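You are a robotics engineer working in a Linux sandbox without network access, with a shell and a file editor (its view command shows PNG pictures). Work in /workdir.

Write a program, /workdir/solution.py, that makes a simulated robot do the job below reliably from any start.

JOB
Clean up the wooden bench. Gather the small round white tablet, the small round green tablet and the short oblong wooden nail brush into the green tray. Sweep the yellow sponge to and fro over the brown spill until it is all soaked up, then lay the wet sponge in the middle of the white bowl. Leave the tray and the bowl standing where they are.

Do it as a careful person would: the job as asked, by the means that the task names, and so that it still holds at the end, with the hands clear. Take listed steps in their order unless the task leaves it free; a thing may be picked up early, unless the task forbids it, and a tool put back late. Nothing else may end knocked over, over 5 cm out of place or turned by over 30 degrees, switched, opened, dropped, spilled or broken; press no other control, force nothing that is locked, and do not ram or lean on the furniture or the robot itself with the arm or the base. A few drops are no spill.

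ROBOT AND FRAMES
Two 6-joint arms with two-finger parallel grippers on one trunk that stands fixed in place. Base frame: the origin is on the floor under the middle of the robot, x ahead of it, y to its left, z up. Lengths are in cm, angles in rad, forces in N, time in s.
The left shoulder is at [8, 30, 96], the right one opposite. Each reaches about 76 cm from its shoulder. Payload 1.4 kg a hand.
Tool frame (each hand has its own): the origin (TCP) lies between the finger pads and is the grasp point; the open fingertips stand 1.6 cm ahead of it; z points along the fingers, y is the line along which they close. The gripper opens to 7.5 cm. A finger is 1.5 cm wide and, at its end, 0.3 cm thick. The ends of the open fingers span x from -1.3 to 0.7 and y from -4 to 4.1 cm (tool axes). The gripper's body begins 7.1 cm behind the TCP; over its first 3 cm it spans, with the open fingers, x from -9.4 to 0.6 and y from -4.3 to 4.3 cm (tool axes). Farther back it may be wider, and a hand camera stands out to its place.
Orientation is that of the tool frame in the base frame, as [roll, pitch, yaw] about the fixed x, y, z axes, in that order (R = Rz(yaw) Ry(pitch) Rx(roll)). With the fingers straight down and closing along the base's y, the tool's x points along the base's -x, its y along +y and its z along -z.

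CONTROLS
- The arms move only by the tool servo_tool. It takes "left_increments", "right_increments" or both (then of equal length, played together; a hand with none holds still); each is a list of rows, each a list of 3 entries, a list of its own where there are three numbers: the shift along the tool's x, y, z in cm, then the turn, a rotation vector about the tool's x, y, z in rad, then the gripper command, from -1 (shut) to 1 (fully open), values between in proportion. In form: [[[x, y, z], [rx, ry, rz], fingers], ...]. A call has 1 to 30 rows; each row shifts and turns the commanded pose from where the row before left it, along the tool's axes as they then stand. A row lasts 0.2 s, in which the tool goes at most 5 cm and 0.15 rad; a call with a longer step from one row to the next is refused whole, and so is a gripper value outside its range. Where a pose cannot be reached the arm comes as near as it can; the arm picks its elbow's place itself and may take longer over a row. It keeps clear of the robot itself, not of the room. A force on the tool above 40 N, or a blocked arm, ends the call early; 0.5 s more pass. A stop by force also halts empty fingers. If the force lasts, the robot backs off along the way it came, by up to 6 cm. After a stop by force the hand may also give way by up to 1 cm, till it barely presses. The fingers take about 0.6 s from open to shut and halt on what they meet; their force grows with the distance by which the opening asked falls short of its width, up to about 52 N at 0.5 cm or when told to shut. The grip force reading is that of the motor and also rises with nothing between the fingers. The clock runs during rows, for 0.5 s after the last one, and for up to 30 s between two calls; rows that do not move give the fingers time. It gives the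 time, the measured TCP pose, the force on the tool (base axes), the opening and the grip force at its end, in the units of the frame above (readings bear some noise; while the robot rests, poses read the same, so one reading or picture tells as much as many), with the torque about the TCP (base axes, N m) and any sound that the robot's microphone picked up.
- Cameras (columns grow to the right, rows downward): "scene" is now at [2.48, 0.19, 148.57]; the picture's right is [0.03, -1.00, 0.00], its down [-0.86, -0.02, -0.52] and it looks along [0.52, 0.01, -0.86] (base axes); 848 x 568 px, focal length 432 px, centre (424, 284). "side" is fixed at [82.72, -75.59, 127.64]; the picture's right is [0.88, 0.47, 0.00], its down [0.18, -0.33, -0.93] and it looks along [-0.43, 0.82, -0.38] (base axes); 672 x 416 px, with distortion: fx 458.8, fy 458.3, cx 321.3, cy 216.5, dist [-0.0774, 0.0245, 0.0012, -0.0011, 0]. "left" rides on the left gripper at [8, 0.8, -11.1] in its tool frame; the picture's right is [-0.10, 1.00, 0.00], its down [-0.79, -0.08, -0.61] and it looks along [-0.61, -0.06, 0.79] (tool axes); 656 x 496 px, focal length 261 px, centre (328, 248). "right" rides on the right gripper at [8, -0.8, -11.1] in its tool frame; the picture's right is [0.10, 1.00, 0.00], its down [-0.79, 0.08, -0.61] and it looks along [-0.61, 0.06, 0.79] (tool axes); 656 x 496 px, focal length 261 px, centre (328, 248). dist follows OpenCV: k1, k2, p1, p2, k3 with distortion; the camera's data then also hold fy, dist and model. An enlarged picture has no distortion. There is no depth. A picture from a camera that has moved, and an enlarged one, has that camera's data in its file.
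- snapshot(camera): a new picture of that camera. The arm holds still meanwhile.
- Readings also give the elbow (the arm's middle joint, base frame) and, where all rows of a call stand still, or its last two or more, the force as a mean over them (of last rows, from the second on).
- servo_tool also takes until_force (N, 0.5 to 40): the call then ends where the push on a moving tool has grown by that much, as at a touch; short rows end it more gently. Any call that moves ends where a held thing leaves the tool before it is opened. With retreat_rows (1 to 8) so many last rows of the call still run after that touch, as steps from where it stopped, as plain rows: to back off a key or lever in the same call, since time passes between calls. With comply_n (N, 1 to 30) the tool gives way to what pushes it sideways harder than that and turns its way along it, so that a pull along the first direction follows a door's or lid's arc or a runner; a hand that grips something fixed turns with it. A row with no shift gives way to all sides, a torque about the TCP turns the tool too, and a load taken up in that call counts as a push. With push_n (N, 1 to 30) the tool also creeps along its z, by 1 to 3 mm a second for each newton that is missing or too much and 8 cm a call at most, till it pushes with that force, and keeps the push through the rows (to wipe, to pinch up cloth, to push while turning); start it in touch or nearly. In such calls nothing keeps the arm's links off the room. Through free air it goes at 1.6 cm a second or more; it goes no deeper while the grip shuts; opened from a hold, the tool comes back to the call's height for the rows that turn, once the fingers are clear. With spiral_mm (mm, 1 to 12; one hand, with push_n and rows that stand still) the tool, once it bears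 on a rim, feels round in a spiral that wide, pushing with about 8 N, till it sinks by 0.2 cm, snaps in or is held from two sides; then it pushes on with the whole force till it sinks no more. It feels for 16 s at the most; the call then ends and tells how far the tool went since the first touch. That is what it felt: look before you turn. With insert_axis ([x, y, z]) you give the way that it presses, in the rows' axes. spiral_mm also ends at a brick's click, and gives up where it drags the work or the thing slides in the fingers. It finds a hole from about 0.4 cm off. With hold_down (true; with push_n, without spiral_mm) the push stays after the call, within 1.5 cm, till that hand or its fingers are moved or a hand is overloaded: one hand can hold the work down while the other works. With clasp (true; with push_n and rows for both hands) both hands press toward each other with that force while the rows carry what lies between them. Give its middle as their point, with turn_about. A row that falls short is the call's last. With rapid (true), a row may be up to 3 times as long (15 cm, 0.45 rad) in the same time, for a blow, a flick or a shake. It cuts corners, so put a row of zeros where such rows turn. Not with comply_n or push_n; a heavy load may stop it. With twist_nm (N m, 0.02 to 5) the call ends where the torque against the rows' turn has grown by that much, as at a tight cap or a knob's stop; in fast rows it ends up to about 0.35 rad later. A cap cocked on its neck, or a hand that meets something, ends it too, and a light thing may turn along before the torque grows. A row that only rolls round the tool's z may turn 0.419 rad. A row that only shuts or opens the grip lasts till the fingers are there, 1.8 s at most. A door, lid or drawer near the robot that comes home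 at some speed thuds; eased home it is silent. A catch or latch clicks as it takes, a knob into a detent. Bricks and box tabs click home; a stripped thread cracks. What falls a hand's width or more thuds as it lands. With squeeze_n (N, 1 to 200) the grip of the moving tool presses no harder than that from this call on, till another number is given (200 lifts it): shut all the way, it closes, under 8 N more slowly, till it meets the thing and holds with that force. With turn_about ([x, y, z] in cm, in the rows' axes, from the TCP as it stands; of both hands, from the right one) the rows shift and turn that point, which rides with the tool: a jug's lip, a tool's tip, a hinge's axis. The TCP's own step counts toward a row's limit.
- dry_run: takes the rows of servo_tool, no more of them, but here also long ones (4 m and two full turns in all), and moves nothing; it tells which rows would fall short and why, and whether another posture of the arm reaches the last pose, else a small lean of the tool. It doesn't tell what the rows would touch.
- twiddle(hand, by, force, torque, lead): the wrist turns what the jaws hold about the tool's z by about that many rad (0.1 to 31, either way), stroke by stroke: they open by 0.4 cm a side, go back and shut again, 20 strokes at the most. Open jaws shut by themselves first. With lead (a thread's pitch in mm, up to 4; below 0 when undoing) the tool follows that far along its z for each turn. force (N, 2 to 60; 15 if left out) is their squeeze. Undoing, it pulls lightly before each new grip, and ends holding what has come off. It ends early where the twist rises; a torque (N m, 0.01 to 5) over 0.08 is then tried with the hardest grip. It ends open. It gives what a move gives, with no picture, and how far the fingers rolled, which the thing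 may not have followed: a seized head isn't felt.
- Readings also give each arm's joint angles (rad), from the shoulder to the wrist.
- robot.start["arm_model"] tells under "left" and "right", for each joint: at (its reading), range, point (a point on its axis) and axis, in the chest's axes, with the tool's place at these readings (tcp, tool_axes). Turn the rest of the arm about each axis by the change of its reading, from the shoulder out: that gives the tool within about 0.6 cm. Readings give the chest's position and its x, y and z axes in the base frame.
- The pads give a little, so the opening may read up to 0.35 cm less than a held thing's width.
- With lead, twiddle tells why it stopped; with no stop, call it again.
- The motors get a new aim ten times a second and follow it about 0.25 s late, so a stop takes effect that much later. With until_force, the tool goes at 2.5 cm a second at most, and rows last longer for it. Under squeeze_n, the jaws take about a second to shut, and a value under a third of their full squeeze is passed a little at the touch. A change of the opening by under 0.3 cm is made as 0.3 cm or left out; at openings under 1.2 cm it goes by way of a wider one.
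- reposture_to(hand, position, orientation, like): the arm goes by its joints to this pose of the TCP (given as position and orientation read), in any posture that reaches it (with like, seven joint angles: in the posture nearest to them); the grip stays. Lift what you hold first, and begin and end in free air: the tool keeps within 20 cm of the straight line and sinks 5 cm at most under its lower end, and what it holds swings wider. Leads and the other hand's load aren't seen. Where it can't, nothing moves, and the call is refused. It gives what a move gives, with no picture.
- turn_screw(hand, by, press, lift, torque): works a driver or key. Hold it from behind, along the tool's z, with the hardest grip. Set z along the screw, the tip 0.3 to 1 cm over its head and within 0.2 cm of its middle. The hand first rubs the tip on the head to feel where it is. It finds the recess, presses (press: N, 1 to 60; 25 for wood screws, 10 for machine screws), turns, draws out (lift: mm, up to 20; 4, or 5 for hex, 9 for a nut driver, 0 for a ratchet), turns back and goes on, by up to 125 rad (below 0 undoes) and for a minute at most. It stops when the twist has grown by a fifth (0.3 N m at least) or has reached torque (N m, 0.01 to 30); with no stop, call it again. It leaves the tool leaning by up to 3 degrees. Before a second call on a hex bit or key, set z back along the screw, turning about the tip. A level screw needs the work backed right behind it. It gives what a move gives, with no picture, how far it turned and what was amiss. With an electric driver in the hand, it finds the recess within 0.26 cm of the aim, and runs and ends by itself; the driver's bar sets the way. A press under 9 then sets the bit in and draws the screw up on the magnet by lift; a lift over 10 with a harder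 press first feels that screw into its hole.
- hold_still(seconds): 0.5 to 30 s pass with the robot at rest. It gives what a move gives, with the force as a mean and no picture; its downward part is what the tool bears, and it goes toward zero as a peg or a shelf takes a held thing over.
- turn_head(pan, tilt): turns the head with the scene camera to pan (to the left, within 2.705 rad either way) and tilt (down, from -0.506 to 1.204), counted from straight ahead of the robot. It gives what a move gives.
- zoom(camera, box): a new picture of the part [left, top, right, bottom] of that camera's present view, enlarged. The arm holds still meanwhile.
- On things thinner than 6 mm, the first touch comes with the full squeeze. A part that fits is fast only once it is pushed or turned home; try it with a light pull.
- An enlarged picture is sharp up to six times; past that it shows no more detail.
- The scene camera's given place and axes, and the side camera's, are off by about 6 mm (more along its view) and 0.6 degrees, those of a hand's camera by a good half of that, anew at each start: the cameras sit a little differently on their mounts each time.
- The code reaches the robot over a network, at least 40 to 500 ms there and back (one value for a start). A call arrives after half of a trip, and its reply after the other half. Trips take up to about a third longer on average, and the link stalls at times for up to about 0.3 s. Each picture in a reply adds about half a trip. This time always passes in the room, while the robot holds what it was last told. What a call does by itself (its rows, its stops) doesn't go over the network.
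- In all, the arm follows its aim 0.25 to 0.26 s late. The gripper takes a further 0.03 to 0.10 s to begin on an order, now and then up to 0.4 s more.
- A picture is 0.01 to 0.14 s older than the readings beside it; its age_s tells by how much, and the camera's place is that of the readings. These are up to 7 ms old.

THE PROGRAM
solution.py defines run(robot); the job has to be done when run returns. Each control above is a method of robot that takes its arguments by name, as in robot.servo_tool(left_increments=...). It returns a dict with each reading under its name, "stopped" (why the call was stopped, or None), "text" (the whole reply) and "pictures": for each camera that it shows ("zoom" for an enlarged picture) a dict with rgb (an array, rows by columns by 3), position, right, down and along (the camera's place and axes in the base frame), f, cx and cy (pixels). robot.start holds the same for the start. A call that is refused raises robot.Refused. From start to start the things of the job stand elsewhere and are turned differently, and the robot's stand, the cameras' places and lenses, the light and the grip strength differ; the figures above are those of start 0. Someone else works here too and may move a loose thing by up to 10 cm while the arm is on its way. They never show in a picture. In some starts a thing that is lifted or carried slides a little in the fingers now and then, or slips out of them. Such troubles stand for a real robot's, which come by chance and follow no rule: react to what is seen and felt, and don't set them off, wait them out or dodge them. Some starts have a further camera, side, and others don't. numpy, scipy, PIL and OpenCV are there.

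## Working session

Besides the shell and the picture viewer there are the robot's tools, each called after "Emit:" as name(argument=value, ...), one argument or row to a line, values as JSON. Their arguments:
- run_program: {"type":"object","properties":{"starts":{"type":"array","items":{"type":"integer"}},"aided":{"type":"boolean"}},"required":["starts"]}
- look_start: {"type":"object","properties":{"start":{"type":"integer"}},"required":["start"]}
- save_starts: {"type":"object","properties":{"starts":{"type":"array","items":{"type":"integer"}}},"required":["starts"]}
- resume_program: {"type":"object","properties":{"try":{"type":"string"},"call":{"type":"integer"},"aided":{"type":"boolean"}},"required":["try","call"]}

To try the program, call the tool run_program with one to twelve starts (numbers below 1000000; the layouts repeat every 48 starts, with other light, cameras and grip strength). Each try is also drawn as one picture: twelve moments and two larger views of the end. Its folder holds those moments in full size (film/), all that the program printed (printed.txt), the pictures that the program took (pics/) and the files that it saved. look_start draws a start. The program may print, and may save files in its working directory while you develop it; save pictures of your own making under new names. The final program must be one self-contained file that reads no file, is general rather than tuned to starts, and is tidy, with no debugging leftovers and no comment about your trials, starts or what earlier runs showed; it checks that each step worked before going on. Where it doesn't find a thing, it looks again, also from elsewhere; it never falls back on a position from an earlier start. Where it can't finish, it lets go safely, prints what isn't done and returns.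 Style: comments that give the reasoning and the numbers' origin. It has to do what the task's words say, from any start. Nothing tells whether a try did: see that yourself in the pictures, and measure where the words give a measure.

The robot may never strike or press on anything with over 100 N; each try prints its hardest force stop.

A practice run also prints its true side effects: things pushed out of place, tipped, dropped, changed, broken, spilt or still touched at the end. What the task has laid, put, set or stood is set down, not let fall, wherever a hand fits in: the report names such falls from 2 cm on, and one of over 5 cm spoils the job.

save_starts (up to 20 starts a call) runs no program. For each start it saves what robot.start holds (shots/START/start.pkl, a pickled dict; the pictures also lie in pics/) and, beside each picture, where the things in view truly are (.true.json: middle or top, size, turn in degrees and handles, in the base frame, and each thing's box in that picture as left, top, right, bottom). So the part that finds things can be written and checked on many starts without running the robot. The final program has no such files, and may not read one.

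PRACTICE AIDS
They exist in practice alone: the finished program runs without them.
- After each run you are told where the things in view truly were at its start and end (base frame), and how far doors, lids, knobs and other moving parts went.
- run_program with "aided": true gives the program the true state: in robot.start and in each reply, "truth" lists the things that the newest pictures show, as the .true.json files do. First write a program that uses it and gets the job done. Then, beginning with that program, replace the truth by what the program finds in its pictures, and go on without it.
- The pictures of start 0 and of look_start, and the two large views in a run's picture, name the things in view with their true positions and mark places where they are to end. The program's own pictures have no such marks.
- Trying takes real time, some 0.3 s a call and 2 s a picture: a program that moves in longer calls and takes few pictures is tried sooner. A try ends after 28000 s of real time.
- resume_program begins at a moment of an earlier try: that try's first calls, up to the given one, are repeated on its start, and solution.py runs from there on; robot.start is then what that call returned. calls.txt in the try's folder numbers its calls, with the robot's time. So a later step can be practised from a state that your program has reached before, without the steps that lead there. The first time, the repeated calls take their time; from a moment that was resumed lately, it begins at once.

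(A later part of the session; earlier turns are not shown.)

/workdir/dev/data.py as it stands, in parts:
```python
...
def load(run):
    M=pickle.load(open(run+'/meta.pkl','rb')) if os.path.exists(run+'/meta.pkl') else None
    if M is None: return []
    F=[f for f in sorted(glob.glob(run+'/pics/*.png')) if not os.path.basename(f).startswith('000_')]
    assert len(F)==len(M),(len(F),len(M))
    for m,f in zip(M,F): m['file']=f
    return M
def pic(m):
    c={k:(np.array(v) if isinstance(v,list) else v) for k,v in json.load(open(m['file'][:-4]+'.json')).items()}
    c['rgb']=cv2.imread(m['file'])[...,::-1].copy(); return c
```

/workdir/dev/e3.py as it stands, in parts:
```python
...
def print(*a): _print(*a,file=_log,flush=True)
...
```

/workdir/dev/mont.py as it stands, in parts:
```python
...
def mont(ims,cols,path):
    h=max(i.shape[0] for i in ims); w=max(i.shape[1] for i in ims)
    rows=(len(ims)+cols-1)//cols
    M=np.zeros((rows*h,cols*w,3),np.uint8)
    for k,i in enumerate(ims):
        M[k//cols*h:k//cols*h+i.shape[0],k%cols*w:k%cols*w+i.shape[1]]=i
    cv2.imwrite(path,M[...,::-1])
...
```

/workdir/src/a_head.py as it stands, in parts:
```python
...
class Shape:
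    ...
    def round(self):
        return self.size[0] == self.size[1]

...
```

```bash
cd /workdir && cat src/c_arm.py
```

```text
# ------------------------------------------------------------------ the arms

def attitude(heading, lean, cant=0.0):
    """Tool axes from angles in degrees.

    At (0, 0, 0) the fingers point down, close along y, and the camera is on the
    robot's side. `heading` turns that about the vertical, `lean` swings the
    fingertips away from the camera's side, `cant` tilts the line of closing.
    """
    angles = np.stack(np.broadcast_arrays(heading, np.negative(lean), cant), -1)
    return Rotation.from_euler("ZYX", angles, degrees=True).as_matrix() @ np.diag([-1.0, 1.0, -1.0])


class Kinematics:
    """Closed-form model of one arm, for the pinch point, built from the robot's own arm model.

    The arm is a base yaw, three parallel pitch joints, and a swing and a roll
    whose axes meet in a wrist point that lies in the arm's plane.
    """

    def __init__(self, model, chest):
        real = [i for i, axis in enumerate(model["axis"]) if np.linalg.norm(axis) > 0.5]
        self.at = np.array(model["at"])[real]
        self.limits = np.array(model["range"])[real]
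        self.points = p = np.array(model["point"])[real] + chest
        axes = np.array(model["axis"])[real]
        self.axes = axes / np.linalg.norm(axes, axis=1, keepdims=True)
        self.tool = Rotation.from_matrix(np.array(model["tool_axes"]).T).as_matrix()
        self.pinch = np.array(model["tcp"]) + chest + self.tool @ PINCH
        wrist = p[5] + self.axes[5] * ((p[4] - p[5]) @ self.axes[5])
        self.wrist = self.tool.T @ (wrist - self.pinch)
        self.base = p[0, :2]
        self.shoulder = np.linalg.norm(p[1, :2] - self.base)
        self.links = [np.linalg.norm(v) for v in (p[2] - p[1], p[3] - p[2], wrist - p[3])]
        # Each joint's sense and zero follow from nudging it in the forward model.
        rest = self._geometric(self.pinch, self.tool)[0]
        nudged = self._geometric(*self.forward(self.at + 0.05 * np.eye(6)))[0]
        self.sense = np.sign(np.diag(nudged) - rest)
        self.zero = self.at - self.sense * rest

    def forward(self, joints):
        """Poses for rows of joint angles."""
        turn, shift = np.eye(3), np.zeros(3)
        for point, axis, angle in zip(self.points, self.axes, (joints - self.at).T):
            step = Rotation.from_rotvec(np.outer(angle, axis)).as_matrix()
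            shift = shift + (turn @ (point - step @ point)[..., None])[..., 0]
            turn = turn @ step
        return turn @ self.pinch + shift, turn @ self.tool

    def _geometric(self, point, axes):
        upper, fore, hand = self.links
        wrist = point + axes @ self.wrist
        dx, dy = wrist[..., 0] - self.base[0], wrist[..., 1] - self.base[1]
        yaw = np.arctan2(dy, dx)
        c, s = np.cos(yaw), np.sin(yaw)
        x, z = axes[..., 0], axes[..., 2]
        pitch = np.arctan2(c * z[..., 0] + s * z[..., 1], -z[..., 2])
        swing = np.arcsin(np.clip(c * z[..., 1] - s * z[..., 0], -1, 1))
        unrolled = np.stack([-c * np.cos(pitch), -s * np.cos(pitch), -np.sin(pitch)], -1)
        roll = np.arctan2((np.cross(unrolled, x) * z).sum(-1), (unrolled * x).sum(-1))
        out = np.hypot(dx, dy) - self.shoulder - hand * np.sin(pitch)
        up = wrist[..., 2] - self.points[1, 2] + hand * np.cos(pitch)
        span = np.hypot(out, up)
        bend = np.arccos(np.clip((span**2 - upper**2 - fore**2) / (2 * upper * fore), -1, 1))
        rise = np.arctan2(up, out) + np.arctan2(fore * np.sin(bend), upper + fore * np.cos(bend))
        angles = [yaw, rise, bend, pitch - rise + bend - np.pi / 2, swing, roll]
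        return np.stack(angles, -1), upper + fore - span

    def inverse(self, point, axes):
        return self.zero + self.sense * self._geometric(point, axes)[0]

    def margin(self, point, axes):
        """Reach to spare in cm; a joint's room counts 15 cm a radian, the hand's length."""
        angles, slack = self._geometric(point, axes)
        joints = self.zero + self.sense * angles
        room = np.minimum(joints - self.limits[:, 0], self.limits[:, 1] - joints).min(-1)
        return np.minimum(slack, 15 * room)

    def bearing(self, point):
        """Direction from the arm's base to points, degrees."""
        return np.degrees(np.arctan2(point[..., 1] - self.base[1], point[..., 0] - self.base[0]))

    def eased(self, point, axes):
        """The axes, leaned outward as little as it takes to reach the point.

        The reach shrinks with height, and leaning the hand makes up for it.
        """
        across = turn_z(self.bearing(point + axes @ self.wrist)) @ [0.0, -1.0, 0.0]
        extra = np.radians(np.arange(0, 40, 0.5))
        options = Rotation.from_rotvec(np.outer(extra, across)).as_matrix() @ axes
        return options[np.argmax(np.minimum(self.margin(point, options), 0.35) - 0.01 * extra)]


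def hand_spheres(opening):
    """The hand as spheres (x, y, z, radius) about the pinch point, from the gripper's measures."""
    spheres = [(8.7, 0, -12, 1.7), (4.5, 0, -12, 1.0),              # camera and its stalk
               (-4.4, 0, -9, 4.5), (-4.4, 0, -14, 3.3), (-8.3, 0, -18, 4.0)]    # body and wrist
    for side in (-1, 1):
        spheres += [(x, side * (opening / 2 + y), z, radius) for x, y, z, radius in (
            (-0.1, 0.1, 1.0, 0.5), (-0.8, 0.3, -1.3, 1.0), (-0.6, 0.6, -3.8, 1.2),
            (-3.3, 0.6, -3.8, 1.4), (-0.8, 1.0, -6.5, 1.5), (-7.0, 1.0, -6.5, 2.2))]
    spheres = np.array(spheres, float)
    return spheres[:, :3] - PINCH, spheres[:, 3]


def crowding(points, axes, opening, obstacles):
    """By how much the hand, at these poses, lacks the room it should have (0: it has it).

    A part needs 0.7 cm plus a tenth of its distance from the fingertips, since
    the hand's true attitude is off by up to 6 degrees.
    """
    centres, radii = hand_spheres(opening)
    lever = np.linalg.norm(centres[:, [0, 2]], axis=1)
    placed = points[:, None] + centres @ axes.transpose(0, 2, 1)
    room = np.where(lever > 6, placed[..., 2] - BENCH_Z, np.inf)    # the fingers may touch down
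    for thing in obstacles:
        room = np.minimum(room, thing.distance(placed))
    return np.maximum(0.7 + 0.1 * lever + radii - room, 0).max(1)


class Arm:
    """One arm. It keeps the commanded pose (`aim`) apart from the measured one.

    Joint friction lets the hand trail its aim by a centimetre or more, against
    the last direction of travel, and a centimetre of aim beyond a contact
    presses with only about 5 N.
    """

    def __init__(self, robot, side):
        self.robot, self.side = robot, side
        self.outward = 1 if side == "left" else -1
        self.model = Kinematics(robot.start["arm_model"][side], np.array(robot.start["chest position"]))
        self._read(robot.start)
        self.aim, self.aim_axes = self.point, self.axes
        self.grip = 1.0
        self.mount_errors = []

    def _read(self, reply):
        self.axes = Rotation.from_euler("xyz", reply[self.side + "_orientation"]).as_matrix()
        self.point = np.array(reply[self.side + "_position"]) + self.axes @ PINCH
        self.opening = reply[self.side + "_gripper_width"]

    @property
    def lag(self):
        return self.point - self.aim

    def _play(self, points, axes, **options):
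        """Send one row per pose. A call that ends early leaves the aim where the hand is."""
        for first in range(0, len(points), 30):
            rows = []
            for point, turned in zip(points[first:first + 30], axes[first:first + 30]):
                shift = (point - turned @ PINCH) - (self.aim - self.aim_axes @ PINCH)
                turn = Rotation.from_matrix(self.aim_axes.T @ turned).as_rotvec()
                rows.append([(self.aim_axes.T @ shift).tolist(), turn.tolist(), self.grip])
                self.aim, self.aim_axes = point, turned
            reply = self.robot.servo_tool(**{self.side + "_increments": rows}, **options)
            self._read(reply)
            if reply["stopped"] or np.linalg.norm(self.lag) > 5:
                self.aim, self.aim_axes = self.point, self.axes
                raise Trouble(f"the {self.side} arm stopped short ({reply['stopped']})")

    def follow(self, points, axes, step=3.0):
        """Move along a finely sampled path at up to `step` cm a row, starting and ending gently."""
        points, axes = np.vstack([self.aim, points]), np.concatenate([[self.aim_axes], axes])
        turns = Rotation.from_matrix(axes[:-1].transpose(0, 2, 1) @ axes[1:]).as_rotvec()
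        shifts = np.diff(points, axis=0)
        # A row may turn 0.15 rad; 0.13 leaves room for rounding.
        effort = np.maximum(np.linalg.norm(shifts, axis=1) / step, np.linalg.norm(turns, axis=1) / 0.13)
        along = np.r_[0, np.cumsum(effort + 1e-9)]
        count = int(np.ceil(along[-1])) + 1
        pace = np.r_[0.5, np.ones(count - 2), 0.5]
        at = np.interp(np.cumsum(pace) / pace.sum() * along[-1], along, np.arange(len(along)))
        index = np.minimum(at.astype(int), len(shifts) - 1)
        part = (at - index)[:, None]
        self._play(points[index] + part * shifts[index],
                   axes[index] @ Rotation.from_rotvec(part * turns[index]).as_matrix())

    def slide(self, point, axes=None, step=2.5):
        """Move the aim in a straight line, leaning only as far as the reach demands."""
        axes = self.aim_axes if axes is None else axes
        part = np.linspace(0, 1, 9)[1:, None]
        points = self.aim + part * (point - self.aim)
        turn = Rotation.from_matrix(self.aim_axes.T @ axes).as_rotvec()
        turned = self.aim_axes @ Rotation.from_rotvec(part * turn).as_matrix()
        self.follow(points, np.array([self.model.eased(*pose) for pose in zip(points, turned)]), step)

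    def settle(self, point, axes=None, within=0.2, step=2.0):
        """Bring the measured pinch point to a place, by aiming off against the lag.

        Coming from above it stops a little high rather than low, as a reversal
        would first have to cross the joints' dead band.
        """
        self.slide(np.r_[point[:2] - 0.5 * self.lag[:2], point[2]], axes, step)
        for _ in range(4):
            miss = point - self.point
            if np.linalg.norm(miss[:2]) < within and abs(miss[2]) < 2 * within:
                return
            if abs(miss[2]) < within:
                miss[2] = 0
            self.slide(self.aim + miss, axes, step)

    def rise(self, height, axes=None):
        """Go straight up until the hand really is that high."""
        for _ in range(2):
            if self.point[2] < height - 0.3:
                ahead = max(-self.lag[2], 0.8)      # going up, the hand trails at least this much
                self.slide(np.r_[self.aim[:2], height + ahead], axes)

    def travel(self, point, axes, floor):
        """Swing to a pose by the joints, which is always in reach, with the hand above `floor`."""
        start = self.model.inverse(self.aim, self.aim_axes)
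        end = self.model.inverse(point, self.model.eased(point, axes))
        part = np.linspace(0, 1, 41)[:, None]
        centres, radii = hand_spheres(self.opening)
        for hump in np.arange(0, 0.4, 0.02):        # raise the shoulder mid-way where the path sags
            joints = start + part * (end - start)
            joints[:, 1] += self.model.sense[1] * hump * np.sin(np.pi * part[:, 0])
            points, turned = self.model.forward(joints)
            lowest = (points[:, 2:] + turned[:, 2] @ centres.T - radii).min(1)
            if lowest.min() > min(floor, lowest[0], lowest[-1]) - 0.2:
                break
        self.follow(points[1:], turned[1:], step=3.5)

    def touch_down(self, height, axes=None, deeper=1.6):
        """Lower until something holds the hand up, expected with the pinch point at `height`.

        The force reading is mostly joint friction, so contact is told by the
        hand falling further behind its aim than it did in free air.
        """
        free = max(self.lag[2], 0.0)
        for target in np.arange(height - 0.6, height - deeper - 0.7, -0.5):
            self.slide(np.r_[self.aim[:2], target - free], axes, step=0.8)
            pressed = self.lag[2] - free
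            if pressed > 0.55:
                self.slide(self.aim + (pressed - 0.1) * UP, axes)     # rest on it, don't press
                return True
        return False

    def set_grip(self, opening, rows=4, **options):
        self.grip = float(np.clip(2 * opening / FULL_OPENING - 1, -1, 1))
        self._play([self.aim] * rows, [self.aim_axes] * rows, **options)

    def park(self):
        """Beside the robot, clear of the bench and out of the head camera's view of it."""
        self.rise(CLEAR_Z)
        self.travel(np.array([18.0, 52.0 * self.outward, CLEAR_Z + 2]), attitude(60 * self.outward, 0),
                    CLEAR_Z)
```

```bash
cd /workdir && cat src/d_plan.py && cat dev/e3.py && cat dev/data.py dev/mont.py
```

```text
# ------------------------------------------------------------------ planning

CLEAR_Z = BENCH_Z + 9.0         # pinch height at which an empty hand clears the 6 cm tray


@dataclass(frozen=True)
class Hold:
    """How a kind of thing is gripped."""
    height: float       # of the pinch point over the thing's foot
    opening: float      # of the fingers on the way down: the thing's width and room to aim
    squeeze: float      # N
    widths: tuple       # openings that mean it is held; the pads give, the sponge squashes


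TABLET_HOLD = Hold(0.8, 5.4, 20, (2.3, 3.5))
HOLDS = {
    WHITE: TABLET_HOLD,
    GREEN: TABLET_HOLD,
    BRUSH: Hold(1.9, 6.0, 25, (2.6, 4.4)),
    SPONGE: Hold(1.8, FULL_OPENING, 12, (1.5, 6.3)),
}


@dataclass(frozen=True)
class Plan:
    point: np.ndarray
    angles: np.ndarray      # heading, lean, cant
    cost: float
    crowding: float

    @property
    def axes(self):
        return attitude(*self.angles)


def best_pose(arm, points, angles, cost, opening, obstacles):
    """The cheapest of the candidate poses once reach and room are counted, or None."""
    axes = attitude(*angles.T)
    # The aim lies up to a centimetre under the hand and the approach comes from above.
    margin = np.minimum(arm.model.margin(points - UP, axes), arm.model.margin(points + UP, axes))
    fits = np.flatnonzero(margin > 0.45)
    if not len(fits):
        return None
    points, angles, axes = points[fits], angles[fits], axes[fits]
    lack = crowding(points, axes, opening, obstacles)
    roll = arm.model.inverse(points, axes)[:, 5]
    cost = cost[fits] + 4 * lack + 0.6 * np.maximum(1.5 - margin[fits], 0) + 0.1 * roll**2
    best = np.argmin(cost)
    return Plan(points[best], angles[best], cost[best], lack[best])


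def plan_grasp(arm, thing, obstacles, near=None):
    """Choose the attitude for gripping a thing across its width, as upright as the reach allows.

    With `near`, an earlier plan is only adjusted to a fresh sighting.
    """
    hold = HOLDS[thing.kind]
    headings = np.arange(-180, 180, 5) if thing.shape.round else [thing.yaw, thing.yaw + 180]
    angles = grid(headings, np.arange(-35, 53, 2.5), np.arange(-15, 16, 2.5))
    cost = (angles[:, 1] / 30) ** 2 + (angles[:, 2] / 7) ** 2
    if near is not None:
        change = (angles - near.angles + 180) % 360 - 180
        cost = cost + (np.linalg.norm(change, axis=1) / 8) ** 2
    points = np.tile(np.r_[thing.foot[:2], BENCH_Z + hold.height], (len(angles), 1))
    return best_pose(arm, points, angles, cost, hold.opening, obstacles)


def plan_put(arm, kind, grasp, spots, spot_cost, obstacles):
    """Choose one of the spots (places for the thing's foot) and an attitude for setting it down.

    The lean of the grasp is kept where there is room, so the thing lands flat.
    """
    shape, hold = SHAPES[kind], HOLDS[kind]
    options = grid(np.arange(len(spots)), np.arange(-180, 180, 15), np.arange(-20, 46, 5))
    spot = options[:, 0].astype(int)
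    angles = np.c_[options[:, 1:], np.full(len(options), grasp.angles[2])]
    # Off its level, the thing's lower end touches first and the rest drops that far.
    drop = shape.size[0] / 2 * np.abs(np.sin(np.radians(angles[:, 1] - grasp.angles[1])))
    cost = spot_cost[spot] + 2 * drop**2 + (angles[:, 1] / 40) ** 2
    # The thing itself, as discs along its length, wants 2 cm of free floor around it.
    half = (shape.size[0] - shape.size[1]) / 2 * turn_z(angles[:, 0])[..., 0]
    discs = spots[spot] + np.multiply.outer([-1, 0, 1], half)
    for thing in obstacles:
        gap = thing.distance(discs).min(0) - shape.size[1] / 2
        cost = cost + 3 * np.maximum(2.0 - gap, 0)
    points = spots[spot] + (hold.height + drop)[:, None] * UP
    return best_pose(arm, points, angles, cost, shape.size[1] + 1.5, obstacles)


def tray_spots(tray, kind):
    """Places on the tray's floor: the tablets go toward its ends, the brush to the middle."""
    local = grid(np.arange(-7.5, 8, 1.5), np.arange(-4.5, 5, 1.5), [TRAY_FLOOR])
    along = np.abs(local[:, 0]) - (0 if kind == BRUSH else 6.5)
    spots = np.r_[tray.foot[:2], BENCH_Z] + local @ turn_z(tray.yaw).T
    return spots, (along**2 + local[:, 1] ** 2) / 30


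import pickle
np.set_printoptions(precision=2,suppress=True,linewidth=200)
NAMES={'descaling tablet':WHITE,'toilet tablet':GREEN,'nail brush':BRUSH,'cleaning sponge':SPONGE,'peg tray':TRAY,'manicure bowl':BOWL}
def truth(d):
    out={}
    for t in d.get('truth',[]):
        if t['name'] in NAMES and 'centre' in t:
            k=NAMES[t['name']];c=np.array(t['centre'])
            yaw=t.get('yaw')
            if yaw is None:
                q=np.array(t['corners']); e=max([q[1]-q[0],q[2]-q[1]],key=np.linalg.norm); yaw=np.degrees(np.arctan2(e[1],e[0]))
            out[k]=Thing(k,c-[0,0,SHAPES[k].size[2]/2],yaw)
    return out
META=[]
_log=open("log.txt","w")
_print=print
def print(*a): _print(*a,file=_log,flush=True)
def run(robot):
    L,R=Arm(robot,'left'),Arm(robot,'right')
    def pic(tag,arm=None,box=None):
        d=robot.zoom(camera='scene',box=box) if box else robot.snapshot(camera=arm.side if arm else 'scene')
        META.append(dict(tag=tag,truth={k:(t.foot,t.yaw) for k,t in truth(d).items()},arm=arm and (arm.side,arm.point,arm.axes,arm.opening)))
        return d
    def st(tag,a): print(tag,a.side,'aim',a.aim,'lag',a.lag,'w',a.opening)
    try:
        L.park();R.park();robot.turn_head(pan=0.05,tilt=0.9)
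        d=pic('wide'); T=truth(d); c=d['pictures']['scene']
        v=grid([32,72],[-32,28],[86])-c['position']; u=np.c_[v@c['right'],v@c['down']]/(v@c['along'])[:,None]*c['f']+[c['cx'],c['cy']]
        box=[int(x) for x in (*u.min(0),*u.max(0))]
        pic('mid',box=box)
        for k in (WHITE,BRUSH,GREEN,SPONGE):
            a=R if k==SPONGE else L
            if k==SPONGE: L.park(); pic('wide2')
            t=T[k]; obs=[o for n,o in T.items() if n!=k]; h=HOLDS[k]
            P=plan_grasp(a,t,obs); print(k,P)
            if P is None or P.crowding>1.2: continue
            if k==SPONGE: P=replace(P,angles=np.array([P.angles[0],30,0]))
            a.grip=2*h.opening/7.5-1
            a.travel(np.r_[P.point[:2],CLEAR_Z],P.axes,CLEAR_Z); st('look',a)
            t=truth(pic('look '+k,a)).get(k,t); P=replace(P,point=np.r_[t.foot[:2],P.point[2]])
            a.settle(np.r_[P.point[:2],86+t.shape.size[2]+2],P.axes); st('low',a); pic('low '+k,a)
            if t.shape.round: print(a.touch_down(P.point[2],P.axes))
            else: a.settle(P.point,P.axes,step=1)
            st('down',a); print('  miss',a.point-P.point); pic('at '+k,a)
            a.set_grip(0,5,squeeze_n=h.squeeze); st('shut',a)
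            z=a.point[2]
            if k==SPONGE:
                a.rise(94.5); pic('held '+k,a); b=T[BOWL]
                ax=attitude(a.model.bearing(b.foot),30)
                a.travel(np.r_[b.foot[:2],95],ax,94); pic('over bowl',a)
                a.settle(np.r_[b.foot[:2],91],ax); print(a.touch_down(z+1.2,ax)); st('put',a)
                a.set_grip(7.0);a.rise(CLEAR_Z);pic('left '+k,a); continue
            a.rise(CLEAR_Z+h.height); st('up',a); pic('held '+k,a)
            Q=plan_put(a,k,P,*tray_spots(T[TRAY],k),obs); print('put',Q)
            a.travel(np.r_[Q.point[:2],CLEAR_Z+h.height+.5],Q.axes,CLEAR_Z+h.height); st('over',a); pic('over tray',a)
            a.settle(Q.point+1.5*UP,Q.axes,within=.4); print(a.touch_down(Q.point[2],Q.axes)); st('put',a)
            a.set_grip(a.opening+1.5); a.rise(CLEAR_Z); T.update(truth(pic('left '+k,a)))
        L.park();R.park();pic('wide3')
    except Trouble as e: print('TROUBLE',e)
    pickle.dump(META,open('meta.pkl','wb'))
import pickle,glob,json,cv2,numpy as np,os
def load(run):
    M=pickle.load(open(run+'/meta.pkl','rb')) if os.path.exists(run+'/meta.pkl') else None
    if M is None: return []
    F=[f for f in sorted(glob.glob(run+'/pics/*.png')) if not os.path.basename(f).startswith('000_')]
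    assert len(F)==len(M),(len(F),len(M))
    for m,f in zip(M,F): m['file']=f
    return M
def pic(m):
    c={k:(np.array(v) if isinstance(v,list) else v) for k,v in json.load(open(m['file'][:-4]+'.json')).items()}
    c['rgb']=cv2.imread(m['file'])[...,::-1].copy(); return c
import pickle,sys,cv2,numpy as np,json,os
def mont(ims,cols,path):
    h=max(i.shape[0] for i in ims); w=max(i.shape[1] for i in ims)
    rows=(len(ims)+cols-1)//cols
    M=np.zeros((rows*h,cols*w,3),np.uint8)
    for k,i in enumerate(ims):
        M[k//cols*h:k//cols*h+i.shape[0],k%cols*w:k%cols*w+i.shape[1]]=i
    cv2.imwrite(path,M[...,::-1])
if __name__=='__main__':
    S=[int(a) for a in sys.argv[2:]]
    ims=[]
    for s in S:
        d=pickle.load(open(f'shots/{s}/start.pkl','rb'))
        im=d['pictures']['scene']['rgb'][:380].copy()
        cv2.putText(im,str(s),(5,25),0,1,(255,255,0),2)
        ims.append(im)
    mont(ims,2,sys.argv[1])
```

```bash
cd /workdir && python -c "
import sys; sys.path.insert(0,'dev')
from data import *; from mont import mont
ims=[]
for s in (2,7,9,15):
    M=load(f'runs/005_start{s}')
    print(s,[m['tag'] for m in M])
    ims.append(pic(M[0])['rgb'])
mont(ims,2,'dev/a.png')
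M=load('runs/005_start7')
ims=[pic(m)['rgb'] for m in M if m['tag'] in('look white tablet','low white tablet','look nail brush','low nail brush','look green tablet','low green tablet')]
mont(ims,3,'dev/b.png')
"; nproc; python -V; python -c "import cv2,scipy,numpy;print(cv2.__version__,scipy.__version__,numpy.__version__)"; ls shots/0 shots/0/pics; cat shots/0/pics/*scene*.true.json | head -50
```

```text
2 ['wide', 'mid', 'look white tablet', 'low white tablet', 'at white tablet', 'held white tablet', 'over tray', 'left white tablet', 'look nail brush', 'low nail brush', 'at nail brush', 'held nail brush', 'over tray', 'left nail brush', 'look green tablet', 'low green tablet', 'at green tablet', 'held green tablet', 'over tray', 'left green tablet', 'wide2', 'look sponge', 'low sponge', 'at sponge', 'held sponge', 'over bowl', 'left sponge', 'wide3']
7 ['wide', 'mid', 'look white tablet', 'low white tablet', 'at white tablet', 'held white tablet', 'over tray', 'left white tablet', 'look nail brush', 'low nail brush', 'at nail brush', 'held nail brush', 'over tray', 'left nail brush', 'look green tablet', 'low green tablet', 'at green tablet', 'held green tablet', 'over tray', 'left green tablet', 'wide2', 'look sponge', 'low sponge', 'at sponge', 'held sponge', 'over bowl', 'left sponge', 'wide3']
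9 ['wide', 'mid', 'look white tablet', 'low white tablet', 'at white tablet', 'held white tablet', 'over tray', 'left white tablet', 'look nail brush', 'low nail brush', 'at nail brush', 'held nail brush', 'over tray', 'left nail brush', 'look green tablet', 'low green tablet', 'at green tablet', 'held green tablet', 'over tray', 'left green tablet', 'wide2', 'look sponge', 'low sponge', 'at sponge', 'held sponge', 'over bowl', 'left sponge', 'wide3']
15 ['wide', 'mid', 'look white tablet', 'low white tablet', 'at white tablet', 'held white tablet', 'over tray', 'left white tablet', 'look nail brush', 'low nail brush', 'at nail brush', 'held nail brush', 'over tray', 'left nail brush', 'look green tablet', 'low green tablet', 'at green tablet', 'held green tablet', 'over tray', 'left green tablet', 'wide2', 'look sponge', 'low sponge', 'at sponge', 'held sponge', 'over bowl', 'left sponge', 'wide3']
2
Python 3.13.15
4.12.0 1.16.1 2.3.5
shots/0:
pics
start.pkl

shots/0/pics:
000_left.json
000_left.png
000_left.true.json
000_right.json
000_right.png
000_right.true.json
000_scene.json
000_scene.png
000_scene.true.json
000_side.json
000_side.png
000_side.true.json
{"time_s": 0.0, "things": [{"name": "descaling tablet", "centre": [43.9, -10.4, 86.6], "size": [3.2, 3.0, 1.2], "yaw": 32.0, "tilt": 0, "foot_top_z": [86.0, 87.2], "box": [484, 253, 503, 271]}, {"name": "peg tray", "top": [51.2, 34.5, 86.4], "size": [25.2, 19.2], "yaw": 74.0}, {"name": "toilet tablet", "centre": [62.8, -2.6, 86.6], "size": [3.2, 3.0, 1.2], "yaw": -179.0, "tilt": 0, "foot_top_z": [86.0, 87.2], "box": [439, 173, 456, 189]}, {"name": "nail brush", "centre": [46.5, 15.6, 87.7], "size": [9.5, 3.6, 3.4], "yaw": 4.0, "tilt": 0, "foot_top_z": [86.0, 89.4], "box": [332, 217, 355, 268]}, {"name": "cleaning sponge",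 "centre": [57.0, -20.0, 87.7], "corners": [[62.2, -22.1, 87.7], [61.1, -16.2, 87.7], [51.9, -17.8, 87.7], [52.9, -23.8, 87.7]], "top_z": 89.4, "box": [517, 176, 567, 228]}, {"name": "manicure bowl", "top": [50.4, -34.7, 86.4], "size": [6.7, 6.7], "yaw": 91.0}, {"name": "manicure bowl", "centre": [50.4, -34.7, 88.3], "size": [14.0, 14.0, 4.6], "yaw": 91.0, "tilt": 0, "foot_top_z": [86.0, 90.6], "box": [593, 190, 657, 251]}, {"name": "peg tray", "centre": [51.2, 34.5, 89.0], "size": [26.0, 20.0, 6.0], "yaw": 74.0, "tilt": 0, "foot_top_z": [86.0, 92.0], "box": [144, 152, 331, 286]}, {"name": "right bench top drawer", "centre": [58.8, -18.0, 73.6], "handles": [[38.1, -18.0, 77.5]], "moves": "slides", "axis": [-1.0, 0.0, 0.0], "now": 0.0, "shut_open": [0.0, 34.3], "box": [396, 295, 650, 324]}, {"name": "right bench second drawer", "centre": [58.7, -18.0, 59.3], "handles": [[38.1, -18.0, 64.0]], "moves": "slides", "axis": [-1.0, 0.0, 0.0], "now": 0.0, "shut_open": [0.0, 34.3], "box": [399, 319, 641, 352]}, {"name": "bench cupboard right door", "centre": [41.9, 27.1, 45.8], "handles": [[38.1, 43.5, 69.8]], "moves": "turns", "axis": [0.0, 0.0, 1.0], "pivot": [41.3, 7.4, 9.0], "now": 0.0, "shut_open": [0.0, 100.0], "box": [206, 292, 408, 402]}, {"name": "wax spatula", "centre": [75.0, 23.5, 86.1], "size": [1.8, 15.0, 0.3], "yaw": -94.0, "tilt": 0, "foot_top_z": [86.0, 86.3], "box": [312, 115, 335, 164]}]}
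```

View /workdir/dev/a.png

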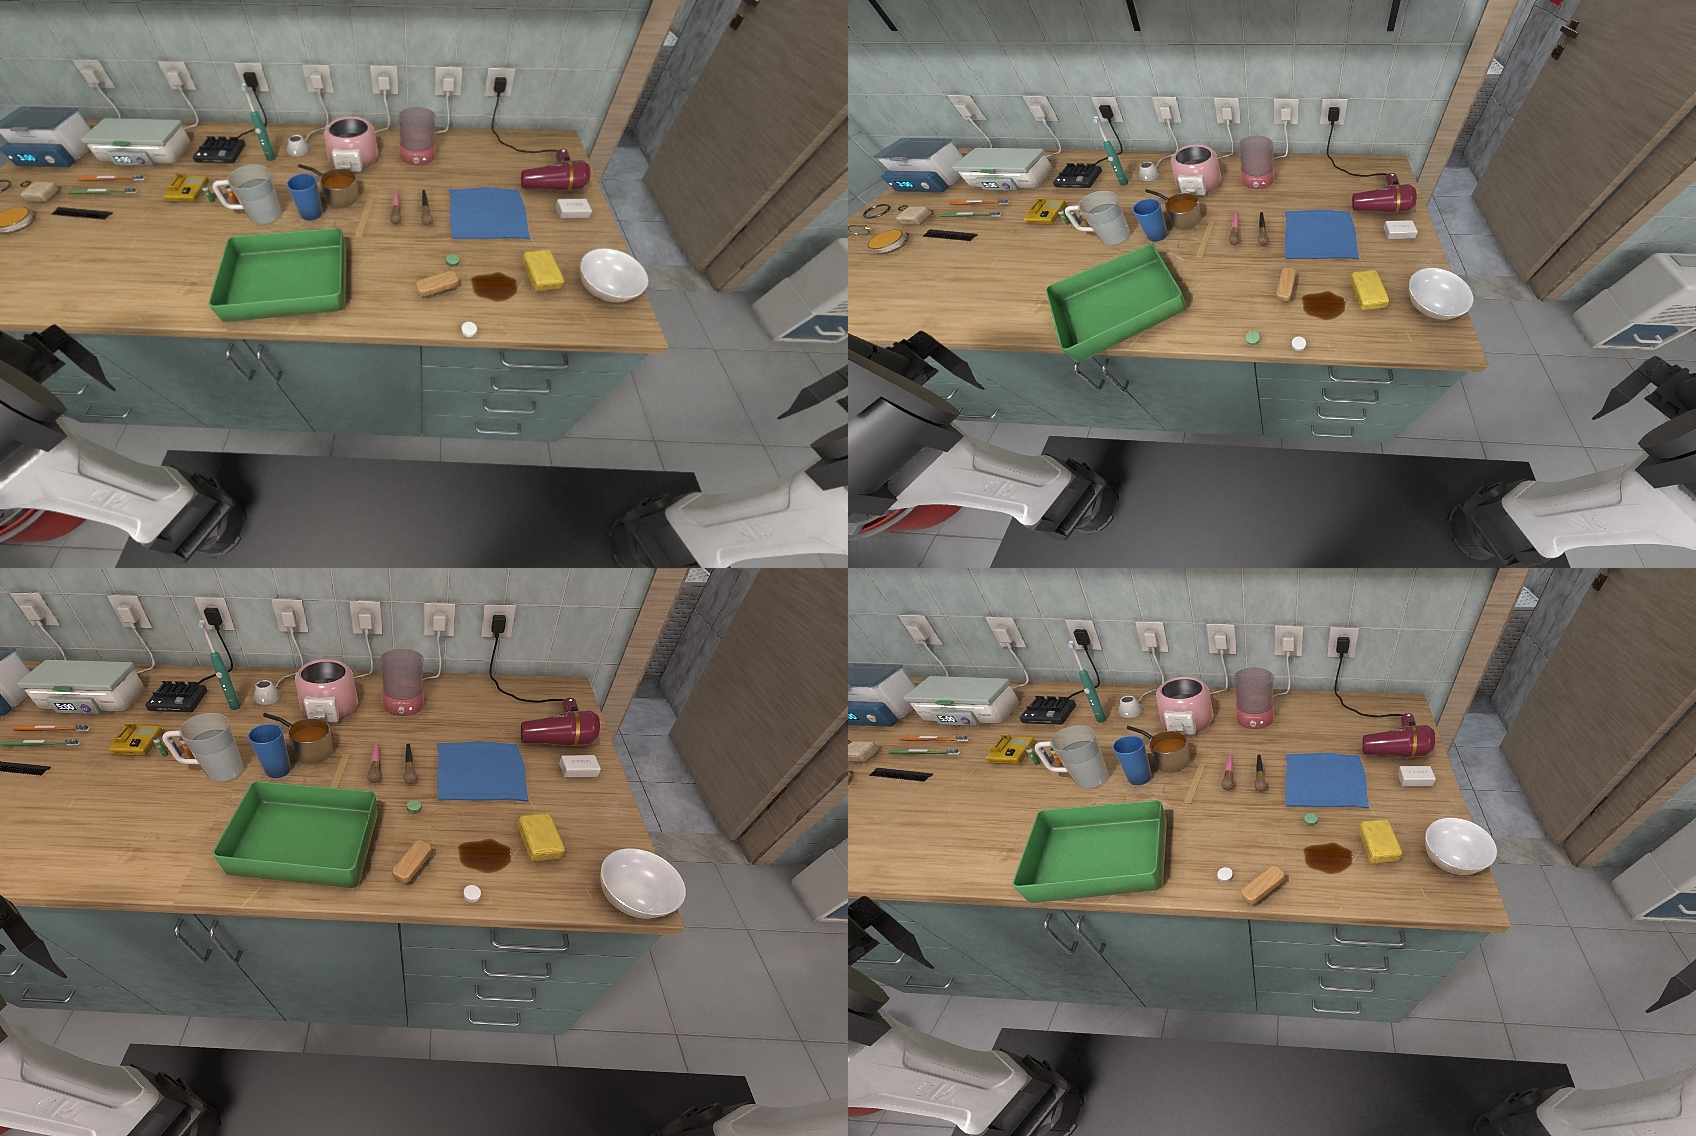

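View /workdir/dev/b.png

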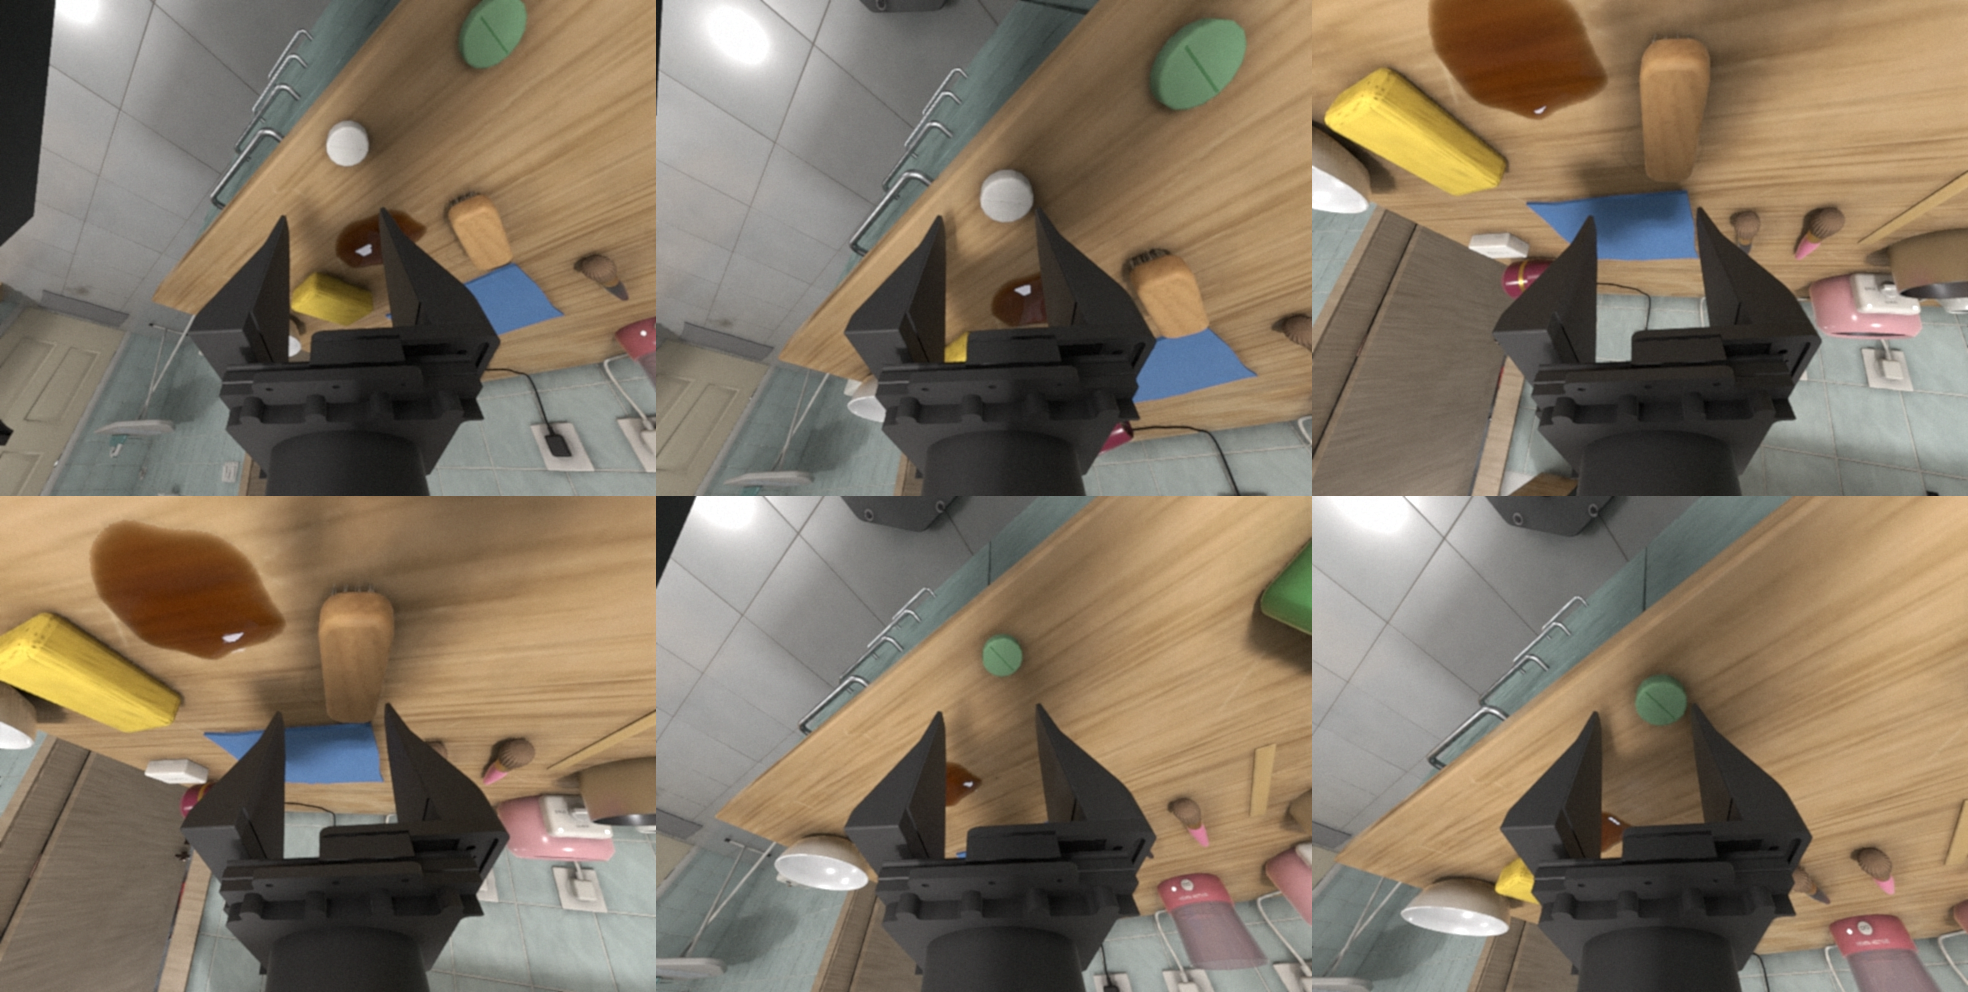

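```bash
cd /workdir && cat > dev/col.py <<'EOF'
import sys; sys.path.insert(0,'dev')
from data import *; from mont import mont
RUNS=['runs/004_start3']+[f'runs/005_start{s}' for s in (2,7,9,15,17,18)]
def chroma(rgb,s=1.0):
    x=np.log(cv2.GaussianBlur(rgb.astype(np.float32),(0,0),s)+4)
    return np.stack([x[...,0]-x[...,1],x[...,1]-x[...,2],x.mean(-1)],-1)
def bench(c):
    v=c.reshape(-1,3); v=v[v[:,2]>4.0]; m=np.array([.21,.34])
    for r in (.15,.1,.06,.04):
        k=np.linalg.norm((v[:,:2]-m)*[1.6,1],axis=1)<r*1.5; m=np.median(v[k,:2],0)
    return np.r_[m,np.median(v[k,2])],k.mean()
if __name__=='__main__':
    ims=[];im2=[]
    for r in RUNS:
        M=load(r); print(r)
        for m in M:
            if m['tag'] in('wide','mid','look nail brush','low nail brush','over tray','over bowl'):
                c=chroma(pic(m)['rgb']); b,fr=bench(c); print('  ',m['tag'],b.round(3),round(fr,2))
                if m['tag']=='low nail brush':
                    d=c-b
                    ims.append(pic(m)['rgb'][:300,180:500])
                    ims.append(np.repeat(np.clip(100+d[:300,180:500,0:1]*1000,0,255).astype(np.uint8),3,2))
                    ims.append(np.repeat(np.clip(100+d[:300,180:500,1:2]*600,0,255).astype(np.uint8),3,2))
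    mont(ims,6,'dev/a.png')
EOF
python dev/col.py
```

```text
runs/004_start3
   wide [0.23  0.303 4.79 ] 0.17
   mid [0.24  0.299 4.723] 0.56
   over tray [0.228 0.315 4.799] 0.43
   look nail brush [0.235 0.305 4.698] 0.44
   low nail brush [0.236 0.306 4.715] 0.49
   over tray [0.231 0.309 4.749] 0.29
   over tray [0.229 0.321 4.763] 0.39
   over bowl [0.19  0.269 4.85 ] 0.24
runs/005_start2
   wide [0.202 0.325 4.844] 0.18
   mid [0.212 0.322 4.75 ] 0.46
   over tray [0.198 0.331 4.785] 0.3
   look nail brush [0.201 0.321 4.875] 0.46
   low nail brush [0.201 0.321 4.823] 0.52
   over tray [0.196 0.331 4.887] 0.22
   over tray [0.194 0.324 4.935] 0.25
   over bowl [0.24  0.348 4.731] 0.22
runs/005_start7
   wide [0.192 0.298 4.876] 0.16
   mid [0.204 0.296 4.776] 0.58
   over tray [0.187 0.304 5.038] 0.35
   look nail brush [0.2   0.308 4.949] 0.4
   low nail brush [0.202 0.306 4.93 ] 0.46
   over tray [0.188 0.301 4.996] 0.25
   over tray [0.19  0.303 5.014] 0.37
   over bowl [0.208 0.285 5.175] 0.23
runs/005_start9
   wide [0.247 0.325 4.767] 0.21
   mid [0.256 0.321 4.693] 0.42
   over tray [0.209 0.301 4.919] 0.28
   look nail brush [0.222 0.3   4.758] 0.33
   low nail brush [0.221 0.299 4.663] 0.38
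   over tray [0.211 0.304 4.901] 0.24
   over tray [0.212 0.302 4.841] 0.24
   over bowl [0.22  0.271 4.833] 0.21
runs/005_start15
   wide [0.218 0.296 4.87 ] 0.18
   mid [0.226 0.296 4.789] 0.49
   over tray [0.203 0.269 4.997] 0.31
   look nail brush [0.208 0.271 4.834] 0.38
   low nail brush [0.207 0.269 4.956] 0.39
   over tray [0.202 0.266 5.033] 0.33
   over tray [0.203 0.26  5.046] 0.23
   over bowl [0.195 0.277 4.957] 0.26
runs/005_start17
   wide [0.182 0.292 5.048] 0.18
   mid [0.184 0.295 4.969] 0.45
   over tray [0.181 0.298 5.067] 0.35
   look nail brush [0.184 0.303 4.902] 0.42
   low nail brush [0.183 0.3   4.952] 0.43
   over tray [0.183 0.304 4.938] 0.35
   over tray [0.185 0.308 4.939] 0.27
   over bowl [0.191 0.281 5.147] 0.23
runs/005_start18
   wide [0.202 0.308 4.984] 0.16
   mid [0.205 0.312 4.887] 0.5
   over tray [0.206 0.299 5.046] 0.35
   look nail brush [0.21  0.307 4.955] 0.37
   low nail brush [0.211 0.307 4.952] 0.4
   over tray [0.209 0.305 4.961] 0.16
   over tray [0.207 0.302 4.99 ] 0.24
   over bowl [0.183 0.292 5.067] 0.24
```

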